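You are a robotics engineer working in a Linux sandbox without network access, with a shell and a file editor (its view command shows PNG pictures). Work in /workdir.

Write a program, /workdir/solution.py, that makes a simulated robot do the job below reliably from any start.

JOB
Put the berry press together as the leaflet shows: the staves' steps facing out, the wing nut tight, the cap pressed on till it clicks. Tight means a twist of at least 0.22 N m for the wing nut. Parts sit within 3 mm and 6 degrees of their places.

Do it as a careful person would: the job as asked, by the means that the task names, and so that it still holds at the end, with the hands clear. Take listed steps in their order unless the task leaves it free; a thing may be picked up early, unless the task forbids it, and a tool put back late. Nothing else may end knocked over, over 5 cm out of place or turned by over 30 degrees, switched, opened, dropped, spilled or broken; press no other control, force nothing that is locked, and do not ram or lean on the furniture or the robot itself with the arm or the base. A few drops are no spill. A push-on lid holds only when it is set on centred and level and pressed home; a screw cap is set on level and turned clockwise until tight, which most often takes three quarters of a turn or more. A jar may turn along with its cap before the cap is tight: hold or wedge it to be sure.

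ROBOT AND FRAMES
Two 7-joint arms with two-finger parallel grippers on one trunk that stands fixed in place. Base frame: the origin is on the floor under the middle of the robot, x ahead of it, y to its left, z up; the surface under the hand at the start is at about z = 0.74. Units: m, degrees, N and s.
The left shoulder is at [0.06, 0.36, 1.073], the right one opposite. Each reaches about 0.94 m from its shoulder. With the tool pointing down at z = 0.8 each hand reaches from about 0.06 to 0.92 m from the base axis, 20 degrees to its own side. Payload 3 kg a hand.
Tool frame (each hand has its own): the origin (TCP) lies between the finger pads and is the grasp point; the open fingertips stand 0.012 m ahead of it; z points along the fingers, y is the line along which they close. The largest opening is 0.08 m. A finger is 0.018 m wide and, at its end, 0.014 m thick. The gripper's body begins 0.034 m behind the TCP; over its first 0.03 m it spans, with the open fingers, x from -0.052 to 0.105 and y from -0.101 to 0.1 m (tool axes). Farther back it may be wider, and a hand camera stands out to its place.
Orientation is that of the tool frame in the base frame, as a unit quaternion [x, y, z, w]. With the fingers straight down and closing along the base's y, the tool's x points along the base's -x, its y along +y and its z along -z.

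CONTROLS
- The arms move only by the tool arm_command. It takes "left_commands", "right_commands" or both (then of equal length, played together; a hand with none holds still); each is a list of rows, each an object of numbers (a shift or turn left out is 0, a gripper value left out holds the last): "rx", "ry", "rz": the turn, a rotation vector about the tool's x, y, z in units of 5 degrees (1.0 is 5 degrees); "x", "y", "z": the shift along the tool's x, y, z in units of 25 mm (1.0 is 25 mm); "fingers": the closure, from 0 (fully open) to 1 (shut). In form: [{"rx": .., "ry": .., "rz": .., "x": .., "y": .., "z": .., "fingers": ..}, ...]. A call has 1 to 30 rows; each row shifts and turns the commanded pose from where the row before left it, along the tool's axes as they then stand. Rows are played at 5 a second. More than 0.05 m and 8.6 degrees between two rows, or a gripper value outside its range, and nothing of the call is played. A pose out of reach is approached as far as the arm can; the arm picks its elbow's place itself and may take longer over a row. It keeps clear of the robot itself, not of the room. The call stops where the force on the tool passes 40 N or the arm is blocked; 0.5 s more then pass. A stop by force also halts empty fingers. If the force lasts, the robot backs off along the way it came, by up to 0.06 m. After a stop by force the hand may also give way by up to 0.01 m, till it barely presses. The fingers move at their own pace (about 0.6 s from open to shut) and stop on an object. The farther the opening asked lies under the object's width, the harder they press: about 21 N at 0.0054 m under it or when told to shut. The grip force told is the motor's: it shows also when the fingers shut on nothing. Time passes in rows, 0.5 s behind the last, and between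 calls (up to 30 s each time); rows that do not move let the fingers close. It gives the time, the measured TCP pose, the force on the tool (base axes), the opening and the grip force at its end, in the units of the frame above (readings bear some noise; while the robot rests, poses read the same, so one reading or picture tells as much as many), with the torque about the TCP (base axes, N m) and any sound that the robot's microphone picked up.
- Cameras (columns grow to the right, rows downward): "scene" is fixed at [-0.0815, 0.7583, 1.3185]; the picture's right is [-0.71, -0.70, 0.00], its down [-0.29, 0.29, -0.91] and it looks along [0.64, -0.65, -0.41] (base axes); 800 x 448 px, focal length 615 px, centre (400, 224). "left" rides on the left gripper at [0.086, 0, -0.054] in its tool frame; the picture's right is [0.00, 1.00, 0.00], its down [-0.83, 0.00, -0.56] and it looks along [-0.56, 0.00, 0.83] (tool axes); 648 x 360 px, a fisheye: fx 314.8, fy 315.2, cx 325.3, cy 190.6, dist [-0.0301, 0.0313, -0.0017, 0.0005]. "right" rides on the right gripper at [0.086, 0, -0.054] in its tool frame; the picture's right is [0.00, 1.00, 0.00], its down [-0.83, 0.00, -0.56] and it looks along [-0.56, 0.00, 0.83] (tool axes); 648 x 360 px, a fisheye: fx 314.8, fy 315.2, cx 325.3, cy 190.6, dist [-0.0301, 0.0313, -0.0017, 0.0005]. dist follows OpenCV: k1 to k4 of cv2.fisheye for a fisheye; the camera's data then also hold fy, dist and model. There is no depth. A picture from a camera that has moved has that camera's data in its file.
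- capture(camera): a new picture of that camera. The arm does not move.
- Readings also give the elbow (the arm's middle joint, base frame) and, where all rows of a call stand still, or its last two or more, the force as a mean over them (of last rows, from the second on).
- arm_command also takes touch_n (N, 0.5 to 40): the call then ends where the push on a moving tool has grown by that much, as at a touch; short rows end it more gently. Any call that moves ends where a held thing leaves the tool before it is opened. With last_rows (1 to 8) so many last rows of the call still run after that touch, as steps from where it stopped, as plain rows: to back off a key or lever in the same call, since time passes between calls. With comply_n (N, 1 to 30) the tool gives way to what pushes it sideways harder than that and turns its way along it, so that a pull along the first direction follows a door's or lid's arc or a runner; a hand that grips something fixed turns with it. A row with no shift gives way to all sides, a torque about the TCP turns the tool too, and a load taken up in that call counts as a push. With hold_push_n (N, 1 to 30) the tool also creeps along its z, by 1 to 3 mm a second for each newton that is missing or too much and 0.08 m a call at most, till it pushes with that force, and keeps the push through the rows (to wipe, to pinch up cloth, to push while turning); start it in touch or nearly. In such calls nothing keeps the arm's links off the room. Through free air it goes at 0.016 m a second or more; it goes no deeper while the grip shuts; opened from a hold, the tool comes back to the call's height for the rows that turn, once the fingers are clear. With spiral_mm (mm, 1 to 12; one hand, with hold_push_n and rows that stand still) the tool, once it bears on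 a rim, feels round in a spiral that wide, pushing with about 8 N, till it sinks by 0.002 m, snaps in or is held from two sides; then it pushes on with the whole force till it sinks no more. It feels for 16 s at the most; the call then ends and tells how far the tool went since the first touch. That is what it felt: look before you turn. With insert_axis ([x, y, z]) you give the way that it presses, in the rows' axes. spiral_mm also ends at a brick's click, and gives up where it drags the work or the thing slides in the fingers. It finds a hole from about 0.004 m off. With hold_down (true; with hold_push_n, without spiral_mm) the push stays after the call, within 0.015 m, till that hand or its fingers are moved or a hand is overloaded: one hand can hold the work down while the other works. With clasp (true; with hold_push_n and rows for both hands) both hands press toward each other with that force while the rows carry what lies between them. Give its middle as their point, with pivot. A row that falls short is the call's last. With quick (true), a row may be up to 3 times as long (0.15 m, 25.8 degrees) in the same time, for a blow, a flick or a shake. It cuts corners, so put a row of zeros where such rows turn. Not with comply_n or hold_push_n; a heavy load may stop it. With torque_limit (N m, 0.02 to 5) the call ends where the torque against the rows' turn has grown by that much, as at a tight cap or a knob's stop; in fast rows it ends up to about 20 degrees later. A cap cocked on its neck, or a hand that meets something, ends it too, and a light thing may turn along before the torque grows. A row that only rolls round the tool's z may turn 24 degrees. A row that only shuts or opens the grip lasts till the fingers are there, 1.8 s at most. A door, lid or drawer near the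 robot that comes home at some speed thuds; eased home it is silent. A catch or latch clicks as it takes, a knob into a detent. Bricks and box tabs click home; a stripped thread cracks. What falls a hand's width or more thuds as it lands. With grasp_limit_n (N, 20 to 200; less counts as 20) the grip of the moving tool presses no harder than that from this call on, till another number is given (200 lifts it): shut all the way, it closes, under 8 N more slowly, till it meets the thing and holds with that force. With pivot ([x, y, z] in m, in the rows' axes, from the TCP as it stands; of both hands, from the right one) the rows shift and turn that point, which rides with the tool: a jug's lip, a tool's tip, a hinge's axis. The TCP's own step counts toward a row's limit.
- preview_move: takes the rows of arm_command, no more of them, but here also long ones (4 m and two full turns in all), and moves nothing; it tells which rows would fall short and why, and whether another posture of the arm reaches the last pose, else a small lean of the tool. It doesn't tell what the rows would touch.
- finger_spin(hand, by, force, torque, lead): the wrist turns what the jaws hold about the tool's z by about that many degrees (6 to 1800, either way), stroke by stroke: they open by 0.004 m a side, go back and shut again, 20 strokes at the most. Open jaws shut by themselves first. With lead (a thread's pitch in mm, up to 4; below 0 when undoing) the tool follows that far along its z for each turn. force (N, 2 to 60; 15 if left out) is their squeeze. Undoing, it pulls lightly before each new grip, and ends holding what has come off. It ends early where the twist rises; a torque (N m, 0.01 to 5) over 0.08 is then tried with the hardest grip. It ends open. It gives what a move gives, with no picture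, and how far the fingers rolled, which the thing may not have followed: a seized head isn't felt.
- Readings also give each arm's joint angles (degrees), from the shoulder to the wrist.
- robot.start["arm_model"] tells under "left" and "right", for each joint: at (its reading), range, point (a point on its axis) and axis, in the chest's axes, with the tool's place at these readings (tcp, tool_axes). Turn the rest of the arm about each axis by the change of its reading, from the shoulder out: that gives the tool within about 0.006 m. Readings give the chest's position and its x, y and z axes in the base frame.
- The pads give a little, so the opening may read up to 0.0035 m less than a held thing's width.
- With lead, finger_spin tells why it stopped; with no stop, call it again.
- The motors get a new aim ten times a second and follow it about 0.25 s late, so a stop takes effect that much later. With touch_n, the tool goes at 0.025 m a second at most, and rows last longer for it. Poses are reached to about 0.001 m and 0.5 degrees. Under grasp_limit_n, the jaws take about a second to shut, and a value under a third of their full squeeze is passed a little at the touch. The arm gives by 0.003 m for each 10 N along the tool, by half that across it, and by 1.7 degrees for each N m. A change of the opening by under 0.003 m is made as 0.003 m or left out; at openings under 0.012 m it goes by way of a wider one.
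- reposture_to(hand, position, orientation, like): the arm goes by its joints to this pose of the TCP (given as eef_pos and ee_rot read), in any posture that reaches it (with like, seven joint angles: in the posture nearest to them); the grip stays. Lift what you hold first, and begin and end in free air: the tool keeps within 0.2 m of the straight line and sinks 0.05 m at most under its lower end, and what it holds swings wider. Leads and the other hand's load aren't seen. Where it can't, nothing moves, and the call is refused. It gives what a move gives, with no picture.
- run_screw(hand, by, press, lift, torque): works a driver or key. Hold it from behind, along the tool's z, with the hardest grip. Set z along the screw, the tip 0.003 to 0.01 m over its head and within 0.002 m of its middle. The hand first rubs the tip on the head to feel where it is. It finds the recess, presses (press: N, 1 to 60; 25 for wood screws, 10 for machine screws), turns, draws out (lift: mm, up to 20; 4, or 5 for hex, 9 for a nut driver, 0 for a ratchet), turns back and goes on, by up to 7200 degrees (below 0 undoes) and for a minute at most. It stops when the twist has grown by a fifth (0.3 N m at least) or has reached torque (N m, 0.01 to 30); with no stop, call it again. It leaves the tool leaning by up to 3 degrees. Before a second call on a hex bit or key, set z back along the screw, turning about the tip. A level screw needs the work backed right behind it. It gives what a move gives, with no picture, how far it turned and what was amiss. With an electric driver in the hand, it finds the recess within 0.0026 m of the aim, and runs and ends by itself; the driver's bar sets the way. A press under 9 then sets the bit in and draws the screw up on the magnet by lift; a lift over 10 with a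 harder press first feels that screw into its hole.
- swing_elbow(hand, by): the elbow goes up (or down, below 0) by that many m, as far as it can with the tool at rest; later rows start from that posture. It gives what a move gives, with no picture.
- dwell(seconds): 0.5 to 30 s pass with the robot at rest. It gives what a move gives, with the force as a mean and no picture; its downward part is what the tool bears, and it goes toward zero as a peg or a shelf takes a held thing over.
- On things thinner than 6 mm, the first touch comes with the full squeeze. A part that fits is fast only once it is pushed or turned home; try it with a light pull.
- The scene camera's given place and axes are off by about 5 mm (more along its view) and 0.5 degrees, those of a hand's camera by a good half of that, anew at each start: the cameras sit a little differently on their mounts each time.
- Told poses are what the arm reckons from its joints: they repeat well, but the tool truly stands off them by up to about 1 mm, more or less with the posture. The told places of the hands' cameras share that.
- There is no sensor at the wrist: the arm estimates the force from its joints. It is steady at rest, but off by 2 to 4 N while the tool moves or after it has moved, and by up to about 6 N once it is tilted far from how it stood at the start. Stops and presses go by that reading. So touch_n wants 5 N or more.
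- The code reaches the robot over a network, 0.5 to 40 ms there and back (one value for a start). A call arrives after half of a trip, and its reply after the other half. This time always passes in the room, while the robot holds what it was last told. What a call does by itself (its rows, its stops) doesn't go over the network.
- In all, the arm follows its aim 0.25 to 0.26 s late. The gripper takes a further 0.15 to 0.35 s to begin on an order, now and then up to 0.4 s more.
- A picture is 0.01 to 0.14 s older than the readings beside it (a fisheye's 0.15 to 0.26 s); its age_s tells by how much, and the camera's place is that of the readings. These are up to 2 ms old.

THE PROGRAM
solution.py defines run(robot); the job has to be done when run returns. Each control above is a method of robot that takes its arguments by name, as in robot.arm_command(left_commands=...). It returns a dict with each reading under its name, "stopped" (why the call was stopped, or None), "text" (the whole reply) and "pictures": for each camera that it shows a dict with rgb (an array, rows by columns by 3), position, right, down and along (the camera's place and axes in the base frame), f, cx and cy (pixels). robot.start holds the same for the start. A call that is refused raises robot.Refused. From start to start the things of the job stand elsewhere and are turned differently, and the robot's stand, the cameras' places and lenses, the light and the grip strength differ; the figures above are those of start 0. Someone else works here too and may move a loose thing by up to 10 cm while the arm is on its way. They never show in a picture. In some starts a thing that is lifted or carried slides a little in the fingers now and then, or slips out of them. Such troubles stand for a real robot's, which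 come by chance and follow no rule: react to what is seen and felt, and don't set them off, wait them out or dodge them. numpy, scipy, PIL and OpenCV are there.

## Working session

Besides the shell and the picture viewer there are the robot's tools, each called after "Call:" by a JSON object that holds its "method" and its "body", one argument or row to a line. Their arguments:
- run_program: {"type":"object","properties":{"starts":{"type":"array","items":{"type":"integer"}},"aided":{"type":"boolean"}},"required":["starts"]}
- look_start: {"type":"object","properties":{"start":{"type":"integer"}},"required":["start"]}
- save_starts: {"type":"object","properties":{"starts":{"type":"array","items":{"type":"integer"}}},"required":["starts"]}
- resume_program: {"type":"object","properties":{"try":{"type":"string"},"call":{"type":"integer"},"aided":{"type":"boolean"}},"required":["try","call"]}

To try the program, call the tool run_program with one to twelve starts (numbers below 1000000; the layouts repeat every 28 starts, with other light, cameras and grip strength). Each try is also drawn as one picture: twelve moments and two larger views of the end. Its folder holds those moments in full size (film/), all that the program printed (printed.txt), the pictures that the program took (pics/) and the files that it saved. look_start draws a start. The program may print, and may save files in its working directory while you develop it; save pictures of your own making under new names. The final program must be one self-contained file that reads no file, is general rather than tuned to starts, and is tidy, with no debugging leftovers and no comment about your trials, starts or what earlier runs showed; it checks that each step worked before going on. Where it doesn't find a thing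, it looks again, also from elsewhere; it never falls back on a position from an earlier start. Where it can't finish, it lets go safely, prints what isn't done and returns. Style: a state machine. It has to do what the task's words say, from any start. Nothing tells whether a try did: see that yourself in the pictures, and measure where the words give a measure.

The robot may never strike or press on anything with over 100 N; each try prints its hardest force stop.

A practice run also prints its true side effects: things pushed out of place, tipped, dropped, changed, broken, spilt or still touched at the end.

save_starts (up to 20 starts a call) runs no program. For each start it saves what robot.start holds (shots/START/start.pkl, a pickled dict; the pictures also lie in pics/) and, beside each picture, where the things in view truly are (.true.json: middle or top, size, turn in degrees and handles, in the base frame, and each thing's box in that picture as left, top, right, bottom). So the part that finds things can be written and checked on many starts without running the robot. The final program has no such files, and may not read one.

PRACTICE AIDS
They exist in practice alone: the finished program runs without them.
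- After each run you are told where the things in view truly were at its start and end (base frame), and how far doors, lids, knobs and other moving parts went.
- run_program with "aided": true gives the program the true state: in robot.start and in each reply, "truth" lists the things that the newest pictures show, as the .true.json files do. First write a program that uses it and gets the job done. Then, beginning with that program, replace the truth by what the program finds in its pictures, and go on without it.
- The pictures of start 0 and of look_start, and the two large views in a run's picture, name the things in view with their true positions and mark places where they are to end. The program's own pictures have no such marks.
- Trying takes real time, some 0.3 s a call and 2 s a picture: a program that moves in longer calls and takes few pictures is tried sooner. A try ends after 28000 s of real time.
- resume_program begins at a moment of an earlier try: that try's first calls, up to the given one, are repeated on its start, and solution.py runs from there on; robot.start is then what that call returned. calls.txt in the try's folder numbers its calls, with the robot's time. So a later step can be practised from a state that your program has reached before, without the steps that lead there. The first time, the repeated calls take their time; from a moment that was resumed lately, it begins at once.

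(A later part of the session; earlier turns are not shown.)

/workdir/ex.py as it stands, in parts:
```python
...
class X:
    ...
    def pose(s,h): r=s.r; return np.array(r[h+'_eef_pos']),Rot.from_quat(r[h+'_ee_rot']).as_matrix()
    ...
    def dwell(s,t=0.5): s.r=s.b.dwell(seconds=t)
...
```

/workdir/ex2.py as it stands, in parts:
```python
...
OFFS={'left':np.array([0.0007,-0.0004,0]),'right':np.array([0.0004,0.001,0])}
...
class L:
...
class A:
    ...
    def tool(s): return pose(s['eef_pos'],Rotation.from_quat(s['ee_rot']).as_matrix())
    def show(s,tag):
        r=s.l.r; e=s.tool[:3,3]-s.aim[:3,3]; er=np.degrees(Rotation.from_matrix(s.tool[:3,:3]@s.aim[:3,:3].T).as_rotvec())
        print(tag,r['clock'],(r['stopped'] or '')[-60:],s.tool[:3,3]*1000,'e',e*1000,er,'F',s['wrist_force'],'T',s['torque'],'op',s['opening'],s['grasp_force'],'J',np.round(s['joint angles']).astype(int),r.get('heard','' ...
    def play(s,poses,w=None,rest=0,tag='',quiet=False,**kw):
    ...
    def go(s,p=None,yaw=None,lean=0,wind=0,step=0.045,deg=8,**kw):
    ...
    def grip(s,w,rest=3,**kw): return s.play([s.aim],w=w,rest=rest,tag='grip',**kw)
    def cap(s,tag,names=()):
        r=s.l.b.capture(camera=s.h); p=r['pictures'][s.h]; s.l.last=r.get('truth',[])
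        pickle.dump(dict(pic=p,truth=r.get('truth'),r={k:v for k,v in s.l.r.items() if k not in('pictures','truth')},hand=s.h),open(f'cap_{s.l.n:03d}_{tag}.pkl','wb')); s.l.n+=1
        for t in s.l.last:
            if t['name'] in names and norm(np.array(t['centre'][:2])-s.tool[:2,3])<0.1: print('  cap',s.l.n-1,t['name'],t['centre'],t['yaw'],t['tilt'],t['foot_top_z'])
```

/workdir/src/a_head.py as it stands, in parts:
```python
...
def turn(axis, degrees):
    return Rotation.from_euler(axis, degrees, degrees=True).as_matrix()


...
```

```bash
cd /workdir; cut -c1-200 runs/011_start0/printed.txt | head -42; tail -1 runs/011_start0/calls.txt
```

```text
repost 201.1 203.6  [ 401.6  398.8 1155.4] e [-0.2 -0.4  0.4] [ 0.2 -0.  -0.2] F [0.7, -1.6, 1.4] T [0.33, 0.14, -0.03] op 0.0248 0.1 J [ -3 -39  -3 142  -2  77  -5] 
 207.5  [ 790.  -200.   950.7] e [-0.2  0.2  0.7] [ 0.  -0.2  0.1] F [-0.4, -0.5, -0.7] T [0.1, -0.08, 0.03] op 0.04 0.1 J [  17   43   -7   72    5   64 -106] 
 210.5  [ 790.8 -200.1  755. ] e [0.6 0.1 1. ] [-0.  -0.3  0.1] F [0.6, 0.0, 0.9] T [0.05, -0.06, -0.13] op 0.04 0.1 J [  16   61   -6   70    7   48 -107] 
grip 212.2  [ 790.7 -200.1  755. ] e [0.5 0.1 1. ] [-0.1 -0.4  0.1] F [0.7, 0.1, 0.9] T [0.06, -0.04, -0.06] op 0.0138 21.1 J [  16   61   -6   70    6   48 -107] 
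 214.4  [ 790.5 -199.9  800.7] e [0.3 0.3 0.7] [ 0.1 -0.1  0.1] F [-0.8, -1.8, -1.0] T [0.17, -0.09, 0.0] op 0.0138 20.8 J [  18   56   -8   73    8   52 -108] 
  cap 2 top hoop [0.757, -0.132, 0.795] -64.0 0 [0.785, 0.804]
 217.9  [680.8 -25.5 970.9] e [0.4 0.5 0.9] [0.  0.2 0. ] F [1.0, 0.5, -1.4] T [-0.03, -0.04, -0.05] op 0.0138 20.8 J [ 36  34 -10  86   6  61 -65] 
  cap 3 top hoop [0.681, 0.051, 0.965] -90.0 0 [0.956, 0.975]
 219.8  [680.7 -25.9 893.3] e [0.3 0.1 1.3] [0.  0.2 0. ] F [1.0, 0.1, -1.0] T [0.0, 0.13, 0.01] op 0.0138 21.5 J [ 35  39  -8  89   7  53 -65] 
  cap 4 top hoop [0.681, 0.05, 0.887] -90.0 0 [0.878, 0.897]
down 222.4  [680.5 -25.6 866.9] e [0.1 0.4 1.9] [ 0.2 -0.   0. ] F [0.6, 0.1, -0.3] T [-0.04, 0.06, 0.04] op 0.0138 21.1 J [ 36  41 -10  89   8  50 -66] 
  cap 5 top hoop [0.68, 0.05, 0.861] -90.0 0 [0.852, 0.871]
grip 224.3  [680.5 -25.6 866. ] e [0.1 0.4 1. ] [ 0.2 -0.   0. ] F [0.1, 0.4, -0.2] T [0.01, -0.02, -0.03] op 0.0347 0.2 J [ 36  42 -10  89   8  50 -66] 
 225.9  [680.  -25.9 961. ] e [-0.4  0.1  1. ] [ 0.2 -0.   0. ] F [-1.1, 0.1, 0.3] T [0.05, -0.1, -0.04] op 0.0347 0.2 J [ 36  34 -10  87   6  60 -65] 
  cap 6 top hoop [0.681, 0.05, 0.861] -90.0 0 [0.852, 0.87]
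grip 237.9  [616.1 229.7 793.9] e [ 0.1 -0.3 -0.1] [-0.   0.  -0.2] F [1.7, -1.4, 1.2] T [0.15, 0.12, 0.02] op 0.0315 20.9 J [  7  31   6 122  -6  28  17] 
above 242.8  [680.6  49.  982.3] e [-0.1 -0.6  0.3] [-0.   0.  -0.2] F [1.6, -1.1, 0.3] T [0.14, 0.16, -0.03] op 0.0315 20.9 J [17 31 12 89 -7 61 30] 
  cap 9 pressing plate [0.681, 0.049, 0.954] -90.0 0 [0.928, 0.98]
down 247.1  [680.7  48.9 891.1] e [-0.  -0.7  1.1] [-0.   0.  -0.2] F [1.8, -1.7, 1.1] T [0.37, 0.13, 0.04] op 0.0315 21.2 J [18 38 10 92 -8 51 31] 
  cap 10 pressing plate [0.681, 0.049, 0.863] -90.0 0 [0.837, 0.889]
grip 248.8  [680.7  48.9 891.1] e [-0.  -0.7  1.1] [-0.   0.  -0.2] F [1.8, -1.7, 1.9] T [0.4, 0.14, 0.03] op 0.0396 0.1 J [18 38 10 92 -8 51 31] 
  cap 11 pressing plate [0.68, 0.05, 0.809] -90.0 0 [0.783, 0.835]
  cap 12 pressing plate [0.68, 0.05, 0.809] -90.0 0 [0.783, 0.835]
grip 259.6  [482.8 221.  767.2] e [-0.2  0.   1.2] [ 0.  -0.  -0.2] F [2.6, -2.0, 2.4] T [0.34, 0.26, -0.09] op 0.046 20.7 J [ 12  23   5 146  -8  12  24] 
above 266.2  [680.3  49.5 954.8] e [-0.4 -0.1  0.8] [ 0.  -0.  -0.2] F [1.2, -0.5, 1.0] T [0.19, -0.04, 0.05] op 0.046 20.9 J [17 32 12 90 -8 58 31] 
  cap 15 spacer block [0.68, 0.05, 0.94] -73.0 0 [0.928, 0.952]
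down 269.4  [681.   49.6 891.4] e [ 0.3 -0.   1.4] [ 0.  -0.  -0.2] F [0.6, 0.3, 0.7] T [0.11, 0.01, -0.05] op 0.046 20.8 J [17 38 11 92 -9 51 31] 
  cap 16 spacer block [0.681, 0.05, 0.876] -73.0 0 [0.864, 0.888]
grip 271.1  [681.   49.6 891.4] e [ 0.3 -0.   1.4] [ 0.  -0.  -0.2] F [0.5, 0.3, 0.9] T [0.11, 0.0, -0.05] op 0.06 0.0 J [17 38 11 92 -9 51 31] 
  cap 17 spacer block [0.68, 0.05, 0.847] -73.0 0 [0.835, 0.859]
  cap 18 spacer block [0.68, 0.05, 0.847] -73.0 0 [0.835, 0.859]
grip 281.2  [621.3 407.3 766.8] e [ 0.3 -0.7  0.8] [ 0.  -0.  -0.2] F [2.0, -0.4, 1.3] T [0.18, 0.25, -0.03] op 0.0474 21.3 J [ -7  34   2 122  -2  24  -3] 
above 288.4  [680.7  49.5 955.2] e [-0.  -0.1  1.2] [ 0.  -0.  -0.2] F [0.3, -0.1, 0.3] T [0.11, -0.02, 0.08] op 0.0474 20.7 J [17 33 12 90 -7 58 31] 
  cap 21 spacer block [0.68, 0.05, 0.847] -73.0 0 [0.835, 0.859]
  cap 21 spacer block [0.681, 0.05, 0.94] 150.0 0 [0.928, 0.952]
down 291.6  [680.9  49.5 891.3] e [ 0.2 -0.1  1.3] [ 0.  -0.  -0.2] F [0.8, -1.3, 2.2] T [0.3, 0.09, 0.03] op 0.0469 19.9 J [18 38 11 92 -8 51 31] 
  cap 22 spacer block [0.68, 0.05, 0.847] -73.0 0 [0.835, 0.859]
  cap 22 spacer block [0.681, 0.05, 0.876] 156.0 0 [0.864, 0.888]
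grip 293.3  [681.   49.5 891.3] e [ 0.3 -0.1  1.3] [ 0.  -0.  -0.2] F [0.9, -1.2, 2.5] T [0.3, 0.08, 0.03] op 0.06 0.0 J [18 38 11 92 -8 51 31] 
  cap 23 spacer block [0.68, 0.05, 0.847] -73.0 0 [0.835, 0.859]
  cap 23 spacer block [0.679, 0.05, 0.871] 155.0 0 [0.859, 0.883]
  cap 24 spacer block [0.68, 0.05, 0.847] -73.0 0 [0.835, 0.859]
273 337.1 s capture
```

```bash
cd /workdir; cat > solution.py <<'E'
import sys; sys.path.insert(0,'/workdir')
from ex2 import *
def spin(h,deg,dz=0,per=20,**kw):
    n=int(np.ceil(abs(deg)/per)); T=h.aim
    return h.play([T@pose((0,0,dz*(k+1)/n),turn('z',deg*(k+1)/n)) for k in range(n)],**kw)
def run(robot):
    l=L(robot); h=R=A(l,'right'); q=B+OFFS['right']
    r=spin(h,170,hold_push_n=5,torque_limit=0.4,tag='turn'); h.cap('nut',['wing nut'])
    for k in range(9):
        z=h.tool[2,3]
        h.grip(0.045,rest=2,quiet=True); h.z(z+0.02,quiet=True); spin(h,-180,quiet=True); h.go([q[0],q[1],z],rest=1,quiet=True); h.grip(0,rest=2,quiet=True)
        r=spin(h,180,hold_push_n=5,torque_limit=0.4,tag='turn'); h.cap('nut',['wing nut'])
        if r['stopped']: print(r['stopped']); break
    r=spin(h,10,per=2,torque_limit=0.4,tag='again',rest=2); print(r['stopped']); h.cap('nut',['wing nut'])
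    h.grip(0.05); h.z(1.0,rest=2); h.cap('nut',['wing nut'])
    p=np.array([0.53,-0.018,0.7545])+OFFS['right']
    h.go([p[0],p[1],1.0],45,w=0.04,quiet=True); h.z(0.8,rest=2,quiet=True); h.cap('cap'); h.z(p[2],step=0.015,rest=2); h.grip(0); h.z(0.97,rest=2,quiet=True); h.cap('cap')
    h.go([q[0],q[1],0.97],30,quiet=True); h.z(0.942,rest=3); h.cap('cap',['spindle cap'])
    h.z(0.915,step=0.004,touch_n=8,tag='down'); h.cap('cap',['spindle cap'])
    for k in range(8):
        r=h.z(h.aim[2,3]-0.002,rest=2,tag='press',touch_n=35); h.cap('cap',['spindle cap'])
        if r.get('heard') or r['stopped']: print(r['text']); break
    h.grip(0.05); h.z(1.0,rest=2); h.cap('cap',['spindle cap'])
E
```

```text
(no output)
```

Call:
{"method": "resume_program", "body": {
  "try": "011_start0",
  "call": 273,
  "aided": true
}}

```text
start 0: the program ran to its end; ended at 351 s after 11 calls; force stops 1, the hardest at 44 N; side effects: none; picture: runs/012_start0/film.png
truly, at the start (base frame, m): socket ring middle [0.56, -0.305, 0.752], turned -166.0 degrees; oak stave middle [0.667, 0.504, 0.787], turned -9.0 degrees; oak stave middle [0.522, 0.37, 0.787], turned 137.0 degrees; oak stave middle [0.607, 0.316, 0.787], turned -87.0 degrees; oak stave middle [0.44, 0.362, 0.787], turned 178.0 degrees; oak stave middle [0.762, 0.141, 0.787], turned 115.0 degrees; oak stave middle [0.82, 0.226, 0.787], turned -51.0 degrees; oak stave middle [0.558, 0.087, 0.787], turned -135.0 degrees; oak stave middle [0.833, 0.298, 0.787], turned 135.0 degrees; top hoop middle [0.756, -0.132, 0.749], turned -64.0 degrees; pressing plate middle [0.616, 0.23, 0.766], turned -90.0 degrees; spacer block middle [0.483, 0.221, 0.752], turned -73.0 degrees; spacer block middle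 [0.621, 0.408, 0.752], turned 150.0 degrees; thrust washer middle [0.772, -0.328, 0.744], turned -21.0 degrees; wing nut middle [0.826, -0.42, 0.75], turned -157.0 degrees; spindle cap middle [0.53, -0.018, 0.749], turned -145.0 degrees
truly, at the end (base frame, m): socket ring middle [0.68, 0.049, 0.787], turned 180.0 degrees; oak stave middle [0.735, 0.049, 0.826], turned 0.0 degrees; oak stave middle [0.68, -0.006, 0.826], turned -90.0 degrees; oak stave middle [0.641, 0.01, 0.826], turned -135.0 degrees; oak stave middle [0.719, 0.089, 0.826], turned 45.0 degrees; oak stave middle [0.68, 0.105, 0.826], turned 90.0 degrees; oak stave middle [0.719, 0.01, 0.826], turned -45.0 degrees; oak stave middle [0.624, 0.049, 0.826], turned 180.0 degrees; oak stave middle [0.641, 0.088, 0.826], turned 135.0 degrees; top hoop middle [0.681, 0.05, 0.861], turned -90.0 degrees; pressing plate middle [0.594, 0.295, 0.768], turned 166.0 degrees; spacer block middle [0.483, 0.221, 0.752], turned -73.0 degrees; spacer block middle [0.621, 0.408, 0.752], turned 150.0 degrees; thrust washer middle [0.783, -0.329, 0.744], turned -12.0 degrees; wing nut middle [0.826, -0.42, 0.75], turned -157.0 degrees; spindle cap middle [0.53, -0.018, 0.749], turned -145.0 degrees
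turn 336.3  [681.7  50.  933.8] e [ 0.4 -1.  -7. ] [ 0.2 -0.3 -0.6] F [-1.4, -2.0, 4.3] T [-0.06, -0.23, -0.08] op 0.0 16.5 J [ 49  45 -23  74  18  63  86] 
turn 348.1  [681.1  47.9 931.5] e [ 0.7 -3.1 -2.3] [-0.6  0.2  0.9] F [-4.0, -8.9, 6.4] T [-0.18, 0.02, 0.06] op 0.0122 20.5 J [ 48  45 -21  75  16  62  86] 
HALT None
 351.4  [680.   51.8 948.7] e [0. 0. 0.] [0. 0. 0.] F [-0.1, -0.7, -0.8] T [0.12, 0.02, -0.03] op 0.0453 0.1 J [ 48  44 -21  74  16  64  86]
```

```bash
cd /workdir; cut -c1-260 runs/012_start0/printed.txt | head -36; tail -1 runs/012_start0/calls.txt
```

```text
turn 336.3  [681.7  50.  933.8] e [ 0.4 -1.  -7. ] [ 0.2 -0.3 -0.6] F [-1.4, -2.0, 4.3] T [-0.06, -0.23, -0.08] op 0.0 16.5 J [ 49  45 -23  74  18  63  86] 
turn 348.1  [681.1  47.9 931.5] e [ 0.7 -3.1 -2.3] [-0.6  0.2  0.9] F [-4.0, -8.9, 6.4] T [-0.18, 0.02, 0.06] op 0.0122 20.5 J [ 48  45 -21  75  16  62  86] 
HALT None
 351.4  [680.   51.8 948.7] e [0. 0. 0.] [0. 0. 0.] F [-0.1, -0.7, -0.8] T [0.12, 0.02, -0.03] op 0.0453 0.1 J [ 48  44 -21  74  16  64  86] 
284 351.4 s arm_command
```

```bash
cd /workdir; paste runs/011_start0/calls.txt runs/012_start0/calls.txt | awk '{d=$2-$6; if (d!=p) print $0, d; p=d}' | head -20; ls runs/012_start0 runs/012_start0/film
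```

```text
200 241.4 s arm_command	200 240.9 s arm_command 0.5
203 247.1 s arm_command	203 246.7 s arm_command 0.4
207 250.2 s arm_command	207 249.7 s arm_command 0.5
210 253.7 s arm_command	210 252.4 s arm_command 1.3
211 255.6 s arm_command	211 254.4 s arm_command 1.2
213 257.9 s arm_command	213 256.0 s arm_command 1.9
214 259.6 s arm_command	214 258.3 s arm_command 1.3
215 261.6 s arm_command	215 260.2 s arm_command 1.4
217 264.1 s arm_command	217 262.2 s arm_command 1.9
218 266.2 s arm_command	218 263.5 s arm_command 2.7
222 271.1 s arm_command	222 268.6 s arm_command 2.5
228 277.8 s arm_command	228 275.2 s arm_command 2.6
229 277.8 s capture	229 275.3 s capture 2.5
231 281.2 s arm_command	231 278.9 s arm_command 2.3
235 288.4 s arm_command	235 285.4 s arm_command 3
237 291.6 s arm_command	237 288.7 s arm_command 2.9
239 293.3 s arm_command	239 290.6 s arm_command 2.7
243 295.8 s arm_command	243 293.7 s arm_command 2.1
245 302.4 s arm_command	245 300.3 s arm_command 2.1
246 305.3 s arm_command	246 302.4 s arm_command 2.9
runs/012_start0:
calls.txt
cap_000_nut.pkl
cap_001_nut.pkl
film
film.png
pics
printed.txt
solution.py

runs/012_start0/film:
00_199s.png
01_210s.png
02_222s.png
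03_235s.png
04_248s.png
05_262s.png
06_277s.png
07_292s.png
08_310s.png
09_327s.png
10_344s.png
11_351s.png
```

View /workdir/runs/012_start0/film.png

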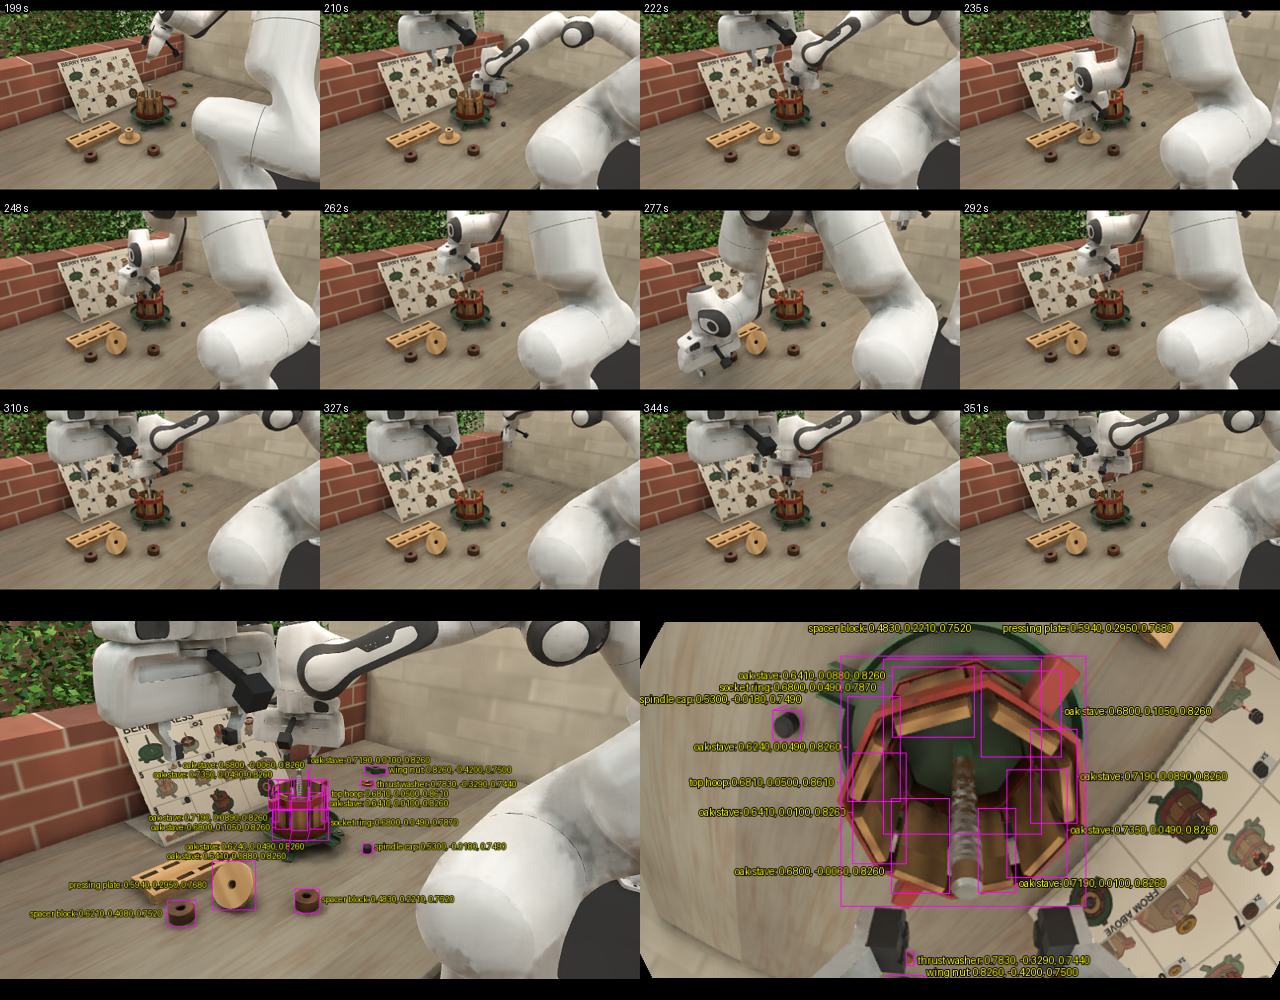

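Call:
{"method": "resume_program", "body": {
  "try": "011_start0",
  "call": 272,
  "aided": true
}}

```text
start 0: the program ran to its end; ended at 350 s after 11 calls; force stops 0; side effects: none; picture: runs/013_start0/film.png
truly, at the start (base frame, m): socket ring middle [0.56, -0.305, 0.752], turned -166.0 degrees; oak stave middle [0.667, 0.504, 0.787], turned -9.0 degrees; oak stave middle [0.522, 0.37, 0.787], turned 137.0 degrees; oak stave middle [0.607, 0.316, 0.787], turned -87.0 degrees; oak stave middle [0.44, 0.362, 0.787], turned 178.0 degrees; oak stave middle [0.762, 0.141, 0.787], turned 115.0 degrees; oak stave middle [0.82, 0.226, 0.787], turned -51.0 degrees; oak stave middle [0.558, 0.087, 0.787], turned -135.0 degrees; oak stave middle [0.833, 0.298, 0.787], turned 135.0 degrees; top hoop middle [0.756, -0.132, 0.749], turned -64.0 degrees; pressing plate middle [0.616, 0.23, 0.766], turned -90.0 degrees; spacer block middle [0.483, 0.221, 0.752], turned -73.0 degrees; spacer block middle [0.621, 0.408, 0.752], turned 150.0 degrees; thrust washer middle [0.772, -0.328, 0.744], turned -21.0 degrees; wing nut middle [0.826, -0.42, 0.75], turned -157.0 degrees; spindle cap middle [0.53, -0.018, 0.749], turned -145.0 degrees
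truly, at the end (base frame, m): socket ring middle [0.68, 0.049, 0.787], turned 180.0 degrees; oak stave middle [0.735, 0.049, 0.826], turned 0.0 degrees; oak stave middle [0.68, -0.006, 0.827], turned -90.0 degrees; oak stave middle [0.641, 0.01, 0.827], turned -135.0 degrees; oak stave middle [0.719, 0.089, 0.827], turned 45.0 degrees; oak stave middle [0.68, 0.105, 0.827], turned 90.0 degrees; oak stave middle [0.719, 0.01, 0.827], turned -45.0 degrees; oak stave middle [0.624, 0.049, 0.827], turned 180.0 degrees; oak stave middle [0.641, 0.088, 0.826], turned 135.0 degrees; top hoop middle [0.681, 0.051, 0.861], turned -90.0 degrees; pressing plate middle [0.681, 0.049, 0.809], turned -90.0 degrees; spacer block middle [0.68, 0.05, 0.847], turned -73.0 degrees; spacer block middle [0.68, 0.051, 0.871], turned 150.0 degrees; thrust washer middle [0.68, 0.05, 0.887], turned -17.0 degrees; wing nut middle [0.68, 0.05, 0.91], turned -62.0 degrees; spindle cap middle [0.53, -0.018, 0.749], turned -145.0 degrees
turn 337.7  [680.4  49.2 918.1] e [ 0.7 -1.6 -0.8] [-0.3  0.  -0.3] F [-1.8, -5.1, 2.6] T [0.06, 0.08, -0.04] op 0.0317 20.9 J [ 50  47 -23  74  19  63  85] 
  cap 0 wing nut [0.68, 0.05, 0.911] 119.0 0 [0.901, 0.921]
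turn 347.9  [681.1  47.7 914.4] e [ 0.7 -3.3 -3.7] [ 0.4 -0.1  0. ] F [-4.4, -12.3, 7.8] T [0.03, 0.09, 0.13] op 0.032 21.9 J [ 48  47 -21  75  18  62  85] 
  cap 1 wing nut [0.68, 0.05, 0.91] -62.0 0 [0.9, 0.92]
HALT None
 350.4  [679.6  52.6 931. ] e [0. 0. 0.] [0. 0. 0.] F [1.3, -0.9, -0.7] T [0.11, 0.09, -0.03] op 0.0451 0.1 J [ 48  46 -21  74  17  64  86]
```

```bash
cd /workdir; cut -c1-260 runs/013_start0/printed.txt | head -36; tail -1 runs/013_start0/calls.txt;  paste runs/011_start0/calls.txt runs/013_start0/calls.txt | awk '{d=$2-$6; if (d!=p) print $0, d; p=d}' | head -5
```

```text
turn 337.7  [680.4  49.2 918.1] e [ 0.7 -1.6 -0.8] [-0.3  0.  -0.3] F [-1.8, -5.1, 2.6] T [0.06, 0.08, -0.04] op 0.0317 20.9 J [ 50  47 -23  74  19  63  85] 
  cap 0 wing nut [0.68, 0.05, 0.911] 119.0 0 [0.901, 0.921]
turn 347.9  [681.1  47.7 914.4] e [ 0.7 -3.3 -3.7] [ 0.4 -0.1  0. ] F [-4.4, -12.3, 7.8] T [0.03, 0.09, 0.13] op 0.032 21.9 J [ 48  47 -21  75  18  62  85] 
  cap 1 wing nut [0.68, 0.05, 0.91] -62.0 0 [0.9, 0.92]
HALT None
 350.4  [679.6  52.6 931. ] e [0. 0. 0.] [0. 0. 0.] F [1.3, -0.9, -0.7] T [0.11, 0.09, -0.03] op 0.0451 0.1 J [ 48  46 -21  74  17  64  86] 
283 350.4 s arm_command
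192 230.7 s arm_command	192 230.0 s arm_command 0.7
193 232.7 s arm_command	193 232.7 s arm_command 0
194 234.6 s arm_command	194 235.4 s arm_command -0.8
196 236.2 s arm_command	196 236.9 s arm_command -0.7
197 237.9 s arm_command	197 238.8 s arm_command -0.9
```

```bash
cd /workdir; python - <<'E'
s=open('solution.py').read()
a=s.index("    r=spin(h,170"); b=s.index("    r=spin(h,10,per=2")
s=s[:a]+"""    def sp(deg,dz,**kw):
        n=int(np.ceil(abs(deg)/kw.pop('per',10))); T=h.aim; rows=[dict(rz=deg/n/5,z=dz/n/.025)]*n+[dict(x=0.)]*2
        l.r=robot.arm_command(right_commands=rows,**kw); h.aim=T@pose((0,0,dz),turn('z',deg)); h.show('turn')
        if l.r['stopped']: h.aim=pose(h.aim[:3,3],h.tool[:3,:3])
        return l.r
    r=sp(170,0.002,torque_limit=0.4); h.cap('nut',['wing nut']); q=np.array([0.6801,0.0502,0])
    for k in range(14):
        z=h.aim[2,3]
        h.grip(0.045,rest=2,quiet=True); h.z(z+0.02,quiet=True); spin(h,-180,quiet=True); h.go([q[0],q[1],z],rest=1,quiet=True); h.grip(0,rest=2,quiet=True)
        r=sp(180,0.001,torque_limit=0.4); h.cap('nut',['wing nut'] if k>7 else [])
        if r['stopped']: print(r['stopped']); break
    l.r=robot.dwell(seconds=1); h.show('dwell')
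    for k in range(4): sp(3,0,per=1)
"""+s[b:].replace("    r=spin(h,10,per=2,torque_limit=0.4,tag='again',rest=2); print(r['stopped']); h.cap('nut',['wing nut'])\n    h.grip(0.05);","    h.cap('nut',['wing nut']); h.grip(0.05); h.aim=h.tool;")
open('solution.py','w').write(s)
E
```

```text
(no output)
```

Call:
{"method": "resume_program", "body": {
  "try": "011_start0",
  "call": 272,
  "aided": true
}}

```text
start 0: the program ran to its end; ended at 406 s after 41 calls; force stops 0; side effects: none; picture: runs/014_start0/film.png
truly, at the start (base frame, m): socket ring middle [0.56, -0.305, 0.752], turned -166.0 degrees; oak stave middle [0.667, 0.504, 0.787], turned -9.0 degrees; oak stave middle [0.522, 0.37, 0.787], turned 137.0 degrees; oak stave middle [0.607, 0.316, 0.787], turned -87.0 degrees; oak stave middle [0.44, 0.362, 0.787], turned 178.0 degrees; oak stave middle [0.762, 0.141, 0.787], turned 115.0 degrees; oak stave middle [0.82, 0.226, 0.787], turned -51.0 degrees; oak stave middle [0.558, 0.087, 0.787], turned -135.0 degrees; oak stave middle [0.833, 0.298, 0.787], turned 135.0 degrees; top hoop middle [0.756, -0.132, 0.749], turned -64.0 degrees; pressing plate middle [0.616, 0.23, 0.766], turned -90.0 degrees; spacer block middle [0.483, 0.221, 0.752], turned -73.0 degrees; spacer block middle [0.621, 0.408, 0.752], turned 150.0 degrees; thrust washer middle [0.772, -0.328, 0.744], turned -21.0 degrees; wing nut middle [0.826, -0.42, 0.75], turned -157.0 degrees; spindle cap middle [0.53, -0.018, 0.749], turned -145.0 degrees
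truly, at the end (base frame, m): socket ring middle [0.68, 0.049, 0.787], turned 180.0 degrees; oak stave middle [0.735, 0.049, 0.826], turned 0.0 degrees; oak stave middle [0.68, -0.006, 0.827], turned -90.0 degrees; oak stave middle [0.641, 0.01, 0.827], turned -135.0 degrees; oak stave middle [0.719, 0.089, 0.827], turned 45.0 degrees; oak stave middle [0.68, 0.105, 0.827], turned 90.0 degrees; oak stave middle [0.719, 0.01, 0.827], turned -45.0 degrees; oak stave middle [0.624, 0.049, 0.827], turned 180.0 degrees; oak stave middle [0.641, 0.088, 0.826], turned 135.0 degrees; top hoop middle [0.681, 0.051, 0.861], turned -90.0 degrees; pressing plate middle [0.681, 0.049, 0.809], turned -90.0 degrees; spacer block middle [0.68, 0.05, 0.847], turned -73.0 degrees; spacer block middle [0.68, 0.051, 0.871], turned 150.0 degrees; thrust washer middle [0.68, 0.05, 0.887], turned -17.0 degrees; wing nut middle [0.68, 0.05, 0.907], turned 62.0 degrees; spindle cap middle [0.53, -0.018, 0.749], turned -145.0 degrees
turn 339.4  [680.2  49.4 918.3] e [ 0.5 -1.4  1.4] [-0.1  0.1  0.1] F [-0.3, -6.0, 2.2] T [0.06, 0.04, 0.03] op 0.0317 21.0 J [ 51  47 -25  74  21  63  84] 
  cap 0 wing nut [0.68, 0.05, 0.911] 119.0 0 [0.901, 0.921]
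turn 351.8  [680.3  49.4 915.9] e [ 0.2 -0.8  0. ] [-0.1 -0.2 -0.3] F [-1.2, -6.0, -0.1] T [0.22, 0.02, -0.02] op 0.0317 21.2 J [ 51  47 -25  74  20  62  84] 
turn 363.6  [680.   50.  914.4] e [-0.1 -0.2 -0.5] [0.1 0.2 0.2] F [-3.4, -4.4, 0.6] T [0.09, 0.1, -0.01] op 0.0317 20.9 J [ 51  48 -25  74  21  63  83] 
turn 375.3  [680.   49.9 912.1] e [-0.1 -0.3 -1.8] [-0.1 -0.2 -0. ] F [-4.1, -3.3, 0.6] T [0.11, -0.17, -0.04] op 0.032 20.7 J [ 51  48 -24  74  20  62  84] 
turn 387.4  [680.1  49.7 910.5] e [ 0.  -0.5 -2.4] [-0.2 -0.1  0.1] F [-2.5, -4.3, 1.8] T [0.01, -0.04, 0.0] op 0.032 21.3 J [ 50  48 -24  74  20  62  84] 
turn 400.5  [680.   49.8 909.3] e [-0.1 -0.4 -2.6] [-0.1 -0.1 -0. ] F [-3.4, -4.3, 3.3] T [0.2, 0.04, 0.02] op 0.032 20.9 J [ 50  48 -23  75  19  61  84] 
HALT None
 406.4  [680.2  50.9 907.8] e [0. 0. 0.] [0. 0. 0.] F [-1.1, -0.3, 0.1] T [0.19, -0.15, -0.06] op 0.0451 0.1 J [ 28  46   7  75  -6  60 -83]
```

```bash
cd /workdir; cut -c1-230 runs/014_start0/printed.txt | head -46; tail -1 runs/014_start0/calls.txt
```

```text
turn 339.4  [680.2  49.4 918.3] e [ 0.5 -1.4  1.4] [-0.1  0.1  0.1] F [-0.3, -6.0, 2.2] T [0.06, 0.04, 0.03] op 0.0317 21.0 J [ 51  47 -25  74  21  63  84] 
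  cap 0 wing nut [0.68, 0.05, 0.911] 119.0 0 [0.901, 0.921]
turn 351.8  [680.3  49.4 915.9] e [ 0.2 -0.8  0. ] [-0.1 -0.2 -0.3] F [-1.2, -6.0, -0.1] T [0.22, 0.02, -0.02] op 0.0317 21.2 J [ 51  47 -25  74  20  62  84] 
turn 363.6  [680.   50.  914.4] e [-0.1 -0.2 -0.5] [0.1 0.2 0.2] F [-3.4, -4.4, 0.6] T [0.09, 0.1, -0.01] op 0.0317 20.9 J [ 51  48 -25  74  21  63  83] 
turn 375.3  [680.   49.9 912.1] e [-0.1 -0.3 -1.8] [-0.1 -0.2 -0. ] F [-4.1, -3.3, 0.6] T [0.11, -0.17, -0.04] op 0.032 20.7 J [ 51  48 -24  74  20  62  84] 
turn 387.4  [680.1  49.7 910.5] e [ 0.  -0.5 -2.4] [-0.2 -0.1  0.1] F [-2.5, -4.3, 1.8] T [0.01, -0.04, 0.0] op 0.032 21.3 J [ 50  48 -24  74  20  62  84] 
turn 400.5  [680.   49.8 909.3] e [-0.1 -0.4 -2.6] [-0.1 -0.1 -0. ] F [-3.4, -4.3, 3.3] T [0.2, 0.04, 0.02] op 0.032 20.9 J [ 50  48 -23  75  19  61  84] 
HALT None
 406.4  [680.2  50.9 907.8] e [0. 0. 0.] [0. 0. 0.] F [-1.1, -0.3, 0.1] T [0.19, -0.15, -0.06] op 0.0451 0.1 J [ 28  46   7  75  -6  60 -83] 
313 406.4 s arm_command
```

```bash
cd /workdir; cp solution.py nut_exp.py; python - <<'E'
s=open('solution.py').read()
a=s.index("    l.r=robot.dwell(seconds=1)")
s=s[:a].replace("range(14)","range(2)").replace(",quiet=True","")+"""    print([x for x in r['text'].split('\\n') if not x.startswith(('left','chest'))])
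    h.grip(0.045); h.aim=h.tool; h.z(0.98,rest=2)
    for kw in ({},{'torque_limit':0.4}):
        for k in range(2):
            sp(-180,0.001,**kw); sp(180,0.001,**kw)
"""
open('solution.py','w').write(s)
E
```

```text
(no output)
```

Call:
{"method": "resume_program", "body": {
  "try": "011_start0",
  "call": 272,
  "aided": true
}}

```text
start 0: the program ran to its end; ended at 403 s after 26 calls; force stops 0; side effects: none; picture: runs/015_start0/film.png
truly, at the start (base frame, m): socket ring middle [0.56, -0.305, 0.752], turned -166.0 degrees; oak stave middle [0.667, 0.504, 0.787], turned -9.0 degrees; oak stave middle [0.522, 0.37, 0.787], turned 137.0 degrees; oak stave middle [0.607, 0.316, 0.787], turned -87.0 degrees; oak stave middle [0.44, 0.362, 0.787], turned 178.0 degrees; oak stave middle [0.762, 0.141, 0.787], turned 115.0 degrees; oak stave middle [0.82, 0.226, 0.787], turned -51.0 degrees; oak stave middle [0.558, 0.087, 0.787], turned -135.0 degrees; oak stave middle [0.833, 0.298, 0.787], turned 135.0 degrees; top hoop middle [0.756, -0.132, 0.749], turned -64.0 degrees; pressing plate middle [0.616, 0.23, 0.766], turned -90.0 degrees; spacer block middle [0.483, 0.221, 0.752], turned -73.0 degrees; spacer block middle [0.621, 0.408, 0.752], turned 150.0 degrees; thrust washer middle [0.772, -0.328, 0.744], turned -21.0 degrees; wing nut middle [0.826, -0.42, 0.75], turned -157.0 degrees; spindle cap middle [0.53, -0.018, 0.749], turned -145.0 degrees
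truly, at the end (base frame, m): socket ring middle [0.68, 0.049, 0.787], turned 180.0 degrees; oak stave middle [0.735, 0.049, 0.826], turned 0.0 degrees; oak stave middle [0.68, -0.006, 0.827], turned -90.0 degrees; oak stave middle [0.641, 0.01, 0.827], turned -135.0 degrees; oak stave middle [0.719, 0.089, 0.827], turned 45.0 degrees; oak stave middle [0.68, 0.105, 0.827], turned 90.0 degrees; oak stave middle [0.719, 0.01, 0.827], turned -45.0 degrees; oak stave middle [0.624, 0.049, 0.827], turned 180.0 degrees; oak stave middle [0.641, 0.088, 0.826], turned 135.0 degrees; top hoop middle [0.681, 0.051, 0.861], turned -90.0 degrees; pressing plate middle [0.681, 0.049, 0.809], turned -90.0 degrees; spacer block middle [0.68, 0.05, 0.847], turned -73.0 degrees; spacer block middle [0.68, 0.051, 0.871], turned 150.0 degrees; thrust washer middle [0.68, 0.05, 0.887], turned -17.0 degrees; wing nut middle [0.68, 0.05, 0.909], turned 118.0 degrees; spindle cap middle [0.53, -0.018, 0.749], turned -145.0 degrees
4  -4  63 -85] 
 357.5  [680.4  51.  915. ] e [ 0.3  0.8 -0.9] [-0.3  0.   0.3] F [-0.4, -0.6, -0.5] T [0.11, -0.11, 0.03] op 0.0449 0.0 J [ 30  45   5  75  -4  61 -85] 
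grip 359.0  [679.9  50.4 915.8] e [-0.2  0.2 -0.1] [-0.1 -0.1  0.4] F [-0.2, -0.6, -0.3] T [0.07, 0.04, -0.03] op 0.0317 21.6 J [ 30  45   5  75  -4  60 -85] 
turn 363.5  [680.2  49.7 914.8] e [ 0.1 -0.5 -0.1] [ 0.1  0.1 -0. ] F [-1.1, -4.0, 2.0] T [0.14, 0.15, -0.05] op 0.0317 20.9 J [ 52  48 -26  74  22  63  83] 
['clock: 363.5', 'right_eef_pos: [0.6802, 0.0497, 0.9148]', 'right_ee_rot: [0.502, 0.865, 0.0, -0.001]', 'right_wrist_force: [-1.1, -4.0, 2.0]', 'right_mean force: [-1.16, -3.88, 1.96]', 'right_torque: [0.14, 0.15, -0.05]', 'right_opening: 0.0317', 'right_grasp_force: 20.9', 'right_joint angles: [51.8, 48.0, -26.5, 74.2, 22.0, 62.8, 83.2]', 'right_elbow: [0.2651, -0.1599, 1.23]', "right joints allow a turn about the tool's z of: [40.0, -320.0]"]
grip 365.5  [680.2  49.7 914.8] e [ 0.1 -0.5 -0.1] [ 0.2  0.  -0.3] F [1.2, -0.8, -1.1] T [0.11, 0.13, -0.05] op 0.0449 0.0 J [ 52  48 -26  74  22  63  83] 
 366.8  [680.2  50.4 978.4] e [ 0.   0.7 -1.6] [ 0.  -0.   0.5] F [1.0, -0.8, -1.3] T [0.13, 0.04, -0.04] op 0.0449 0.0 J [ 52  44 -27  71  20  69  84] 
turn 371.3  [679.7  50.9 976.9] e [-0.5  1.2 -2.1] [-0.1 -0.1  0.4] F [0.5, 0.3, -0.9] T [0.06, -0.01, 0.0] op 0.0449 0.0 J [ 32  41   3  72  -2  67 -85] 
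turn 375.8  [679.8  50.5 975.1] e [-0.4  0.8 -2.9] [ 0.  -0.   0.5] F [-0.8, -0.2, -0.7] T [0.08, -0.1, 0.01] op 0.0449 0.0 J [ 52  44 -27  72  20  69  84] 
turn 380.3  [680.   50.8 973.6] e [-0.2  1.1 -3.4] [-0.2  0.1  0.5] F [-0.6, -0.1, -0.3] T [0.2, -0.13, -0.04] op 0.0449 0.0 J [ 31  41   3  72  -2  67 -85] 
turn 384.8  [680.3  50.8 971.9] e [ 0.1  1.1 -4.1] [ 0.  -0.2  0.6] F [-0.5, -1.2, -0.8] T [0.07, -0.1, -0.04] op 0.0449 0.0 J [ 52  44 -27  72  20  68  84] 
turn 389.3  [680.3  50.9 969.6] e [ 0.1  1.2 -5.4] [-0.2 -0.   0.6] F [0.0, -1.1, -0.9] T [0.23, -0.04, -0.1] op 0.0449 0.1 J [ 31  42   3  72  -2  66 -85] 
turn 393.8  [680.2  50.6 968.1] e [ 0.   0.9 -5.9] [-0.1 -0.2  0.6] F [1.7, -1.0, 0.4] T [0.21, 0.11, -0.03] op 0.0449 0.0 J [ 52  45 -27  72  20  68  84] 
turn 398.4  [680.3  50.9 966.3] e [ 0.1  1.2 -6.7] [-0.4 -0.   0.5] F [-0.3, 0.3, 0.0] T [0.06, -0.14, 0.02] op 0.0449 0.1 J [ 31  42   4  72  -3  66 -85] 
turn 402.9  [679.6  50.6 964.1] e [-0.6  0.9 -7.9] [-0.1 -0.1  0.5] F [0.2, -2.1, -1.0] T [0.28, -0.04, 0.0] op 0.0449 0.1 J [ 52  45 -27  72  20  67  84]
```

```bash
cd /workdir; cut -c1-700 runs/015_start0/printed.txt | head -16
```

```text
turn 339.4  [680.2  49.4 918.3] e [ 0.5 -1.4  1.4] [-0.1  0.1  0.1] F [-0.3, -6.0, 2.2] T [0.06, 0.04, 0.03] op 0.0317 21.0 J [ 51  47 -25  74  21  63  84] 
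  cap 0 wing nut [0.68, 0.05, 0.911] 119.0 0 [0.901, 0.921]
grip 341.8  [680.2  49.4 918.3] e [ 0.5 -1.4  1.4] [-0.1  0.1 -0.2] F [-0.2, 0.0, 0.7] T [0.04, 0.0, 0.05] op 0.0449 0.1 J [ 51  47 -25  74  21  63  84] 
 342.6  [679.8  50.4 936.6] e [ 0.1 -0.4 -0.3] [-0.   0.2  0.3] F [-0.3, 0.9, 0.6] T [-0.12, -0.15, -0.02] op 0.0449 0.1 J [ 51  46 -25  73  20  65  84] 
 344.9  [680.2  51.  937.2] e [0.5 0.2 0.3] [0.1 0.1 0.4] F [0.3, 0.5, -0.1] T [0.07, 0.06, -0.04] op 0.0449 0.0 J [ 30  44   5  74  -4  63 -85] 
 345.8  [679.6  50.7 917.5] e [-0.5  0.5  0.6] [0.  0.  0.1] F [1.0, -0.8, 1.2] T [0.12, 0.07, 0.03] op 0.0449 0.0 J [ 30  45   5  75  -4  61 -84] 
grip 347.3  [679.5  50.7 917.4] e [-0.6  0.5  0.5] [0.  0.  0.1] F [0.8, -0.9, 1.3] T [0.13, 0.07, -0.01] op 0.0317 21.0 J [ 30  45   5  75  -4  61 -84] 
turn 351.8  [680.1  49.5 916.6] e [ 0.  -0.7  0.7] [ 0.  0. -0.] F [-1.2, -5.4, 2.6] T [0.2, 0.06, -0.02] op 0.0317 21.3 J [ 51  48 -26  74  21  63  84] 
grip 353.6  [680.1  49.4 916.6] e [ 0.  -0.8  0.7] [ 0.   0.  -0.3] F [0.6, -1.0, -0.5] T [0.15, 0.07, -0.06] op 0.0449 0.1 J [ 51  48 -26  74  21  63  84] 
 354.3  [680.3  50.4 935.2] e [ 0.2  0.2 -0.7] [0.  0.  0.2] F [0.2, -0.5, -0.2] T [0.08, -0.05, -0.05] op 0.0449 0.1 J [ 52  46 -26  74  21  64  84] 
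 356.6  [680.6  50.7 935.7] e [ 0.5  0.5 -0.2] [-0.3 -0.1  0.9] F [-1.1, 0.9, 0.2] T [-0.1, -0.12, -0.01] op 0.0449 0.0 J [ 30  44   5  74  -4  63 -85] 
 357.5  [680.4  51.  915. ] e [ 0.3  0.8 -0.9] [-0.3  0.   0.3] F [-0.4, -0.6, -0.5] T [0.11, -0.11, 0.03] op 0.0449 0.0 J [ 30  45   5  75  -4  61 -85] 
grip 359.0  [679.9  50.4 915.8] e [-0.2  0.2 -0.1] [-0.1 -0.1  0.4] F [-0.2, -0.6, -0.3] T [0.07, 0.04, -0.03] op 0.0317 21.6 J [ 30  45   5  75  -4  60 -85] 
turn 363.5  [680.2  49.7 914.8] e [ 0.1 -0.5 -0.1] [ 0.1  0.1 -0. ] F [-1.1, -4.0, 2.0] T [0.14, 0.15, -0.05] op 0.0317 20.9 J [ 52  48 -26  74  22  63  83] 
['clock: 363.5', 'right_eef_pos: [0.6802, 0.0497, 0.9148]', 'right_ee_rot: [0.502, 0.865, 0.0, -0.001]', 'right_wrist_force: [-1.1, -4.0, 2.0]', 'right_mean force: [-1.16, -3.88, 1.96]', 'right_torque: [0.14, 0.15, -0.05]', 'right_opening: 0.0317', 'right_grasp_force: 20.9', 'right_joint angles: [51.8, 48.0, -26.5, 74.2, 22.0, 62.8, 83.2]', 'right_elbow: [0.2651, -0.1599, 1.23]', "right joints allow a turn about the tool's z of: [40.0, -320.0]"]
grip 365.5  [680.2  49.7 914.8] e [ 0.1 -0.5 -0.1] [ 0.2  0.  -0.3] F [1.2, -0.8, -1.1] T [0.11, 0.13, -0.05] op 0.0449 0.0 J [ 52  48 -26  74  22  63  83] 
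```

```bash
cd /workdir; cat > solution.py <<'E'
import sys; sys.path.insert(0,'/workdir')
from ex2 import *
np.set_printoptions(precision=2)
def run(robot):
    l=L(robot); h=A(l,'right')
    h.go([0.55,-0.2,1.1],45,rest=3,quiet=True)
    def P():
        p=robot.capture(camera='right')['pictures']['right']; return pose(h['eef_pos'],Rotation.from_matrix(np.array([p['right'],p['down'],p['along']]).T).as_matrix())
    def test(**row):
        a=P()
        for k in range(3): l.r=robot.arm_command(right_commands=[row]*29+[dict(x=0.)])
        b=P(); print(row,'per row mm',(b[:3,3]-a[:3,3])*1000/87*100,'deg',Rotation.from_matrix(b[:3,:3]@a[:3,:3].T).as_rotvec(degrees=True)/87*100,'(x100)')
    test(x=0.0024); test(x=0.0015); test(x=0.0054);test(rz=0.004); test(rz=0.008); test(rz=0.013); test(rz=0.027); test(ry=0.008); test(ry=-0.013); test(ry=-0.027)
E
```

```text
(no output)
```

Call:
{"method": "run_program", "body": {
  "starts": [0],
  "aided": true
}}

```text
start 0: the program ran to its end; ended at 198 s after 51 calls; force stops 0; side effects: none; picture: runs/016_start0/film.png
truly, at the start (base frame, m): socket ring middle [0.56, -0.305, 0.752], turned -166.0 degrees; oak stave middle [0.667, 0.504, 0.787], turned -9.0 degrees; oak stave middle [0.522, 0.37, 0.787], turned 137.0 degrees; oak stave middle [0.607, 0.316, 0.787], turned -87.0 degrees; oak stave middle [0.44, 0.362, 0.787], turned 178.0 degrees; oak stave middle [0.762, 0.141, 0.787], turned 115.0 degrees; oak stave middle [0.82, 0.226, 0.787], turned -51.0 degrees; oak stave middle [0.558, 0.087, 0.787], turned -135.0 degrees; oak stave middle [0.833, 0.298, 0.787], turned 135.0 degrees; top hoop middle [0.756, -0.132, 0.749], turned -64.0 degrees; pressing plate middle [0.616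, 0.23, 0.766], turned -90.0 degrees; spacer block middle [0.483, 0.221, 0.752], turned -73.0 degrees; spacer block middle [0.621, 0.408, 0.752], turned 150.0 degrees; thrust washer middle [0.772, -0.328, 0.744], turned -21.0 degrees; wing nut middle [0.826, -0.42, 0.75], turned -157.0 degrees; spindle cap middle [0.53, -0.018, 0.749], turned -145.0 degrees
truly, at the end (base frame, m): socket ring middle [0.56, -0.305, 0.752], turned -166.0 degrees; oak stave middle [0.667, 0.504, 0.787], turned -9.0 degrees; oak stave middle [0.522, 0.37, 0.787], turned 137.0 degrees; oak stave middle [0.607, 0.316, 0.787], turned -87.0 degrees; oak stave middle [0.44, 0.362, 0.787], turned 178.0 degrees; oak stave middle [0.762, 0.141, 0.787], turned 115.0 degrees; oak stave middle [0.82, 0.226, 0.787], turned -51.0 degrees; oak stave middle [0.558, 0.087, 0.787], turned -135.0 degrees; oak stave middle [0.833, 0.298, 0.787], turned 135.0 degrees; top hoop middle [0.756, -0.132, 0.749], turned -64.0 degrees; pressing plate middle [0.616, 0.23, 0.766], turned -90.0 degrees; spacer block middle [0.483, 0.221, 0.752], turned -73.0 degrees; spacer block middle [0.621, 0.408, 0.752], turned 150.0 degrees; thrust washer middle [0.772, -0.328, 0.744], turned -21.0 degrees; wing nut middle [0.826, -0.42, 0.75], turned -157.0 degrees; spindle cap middle [0.53, -0.018, 0.749], turned -145.0 degrees
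{'x': 0.0024} per row mm [-6.67 -6.55 -0.11] deg [-0.01 -0.    0.01] (x100)
{'x': 0.0015} per row mm [0.11 0.   0.  ] deg [-0.   -0.   -0.01] (x100)
{'x': 0.0054} per row mm [-7.36 -7.47  0.11] deg [ 0.01  0.02 -0.02] (x100)
{'rz': 0.004} per row mm [0.11 0.   0.  ] deg [ 0.01 -0.   -1.72] (x100)
{'rz': 0.008} per row mm [0. 0. 0.] deg [-0.01 -0.02 -4.04] (x100)
{'rz': 0.013} per row mm [0.11 0.   0.  ] deg [ 0.01 -0.01 -6.88] (x100)
{'rz': 0.027} per row mm [ 0.34 -0.11  0.  ] deg [  0.03  -0.03 -14.5 ] (x100)
{'ry': 0.008} per row mm [-0.69  0.23  0.46] deg [-1.58  3.16  0.04] (x100)
{'ry': -0.013} per row mm [-0.34  0.11  0.  ] deg [ 2.39 -5.71  0.03] (x100)
{'ry': -0.027} per row mm [ 0.34 -0.46 -0.23] deg [  5.33 -13.43  -0.  ] (x100)
```

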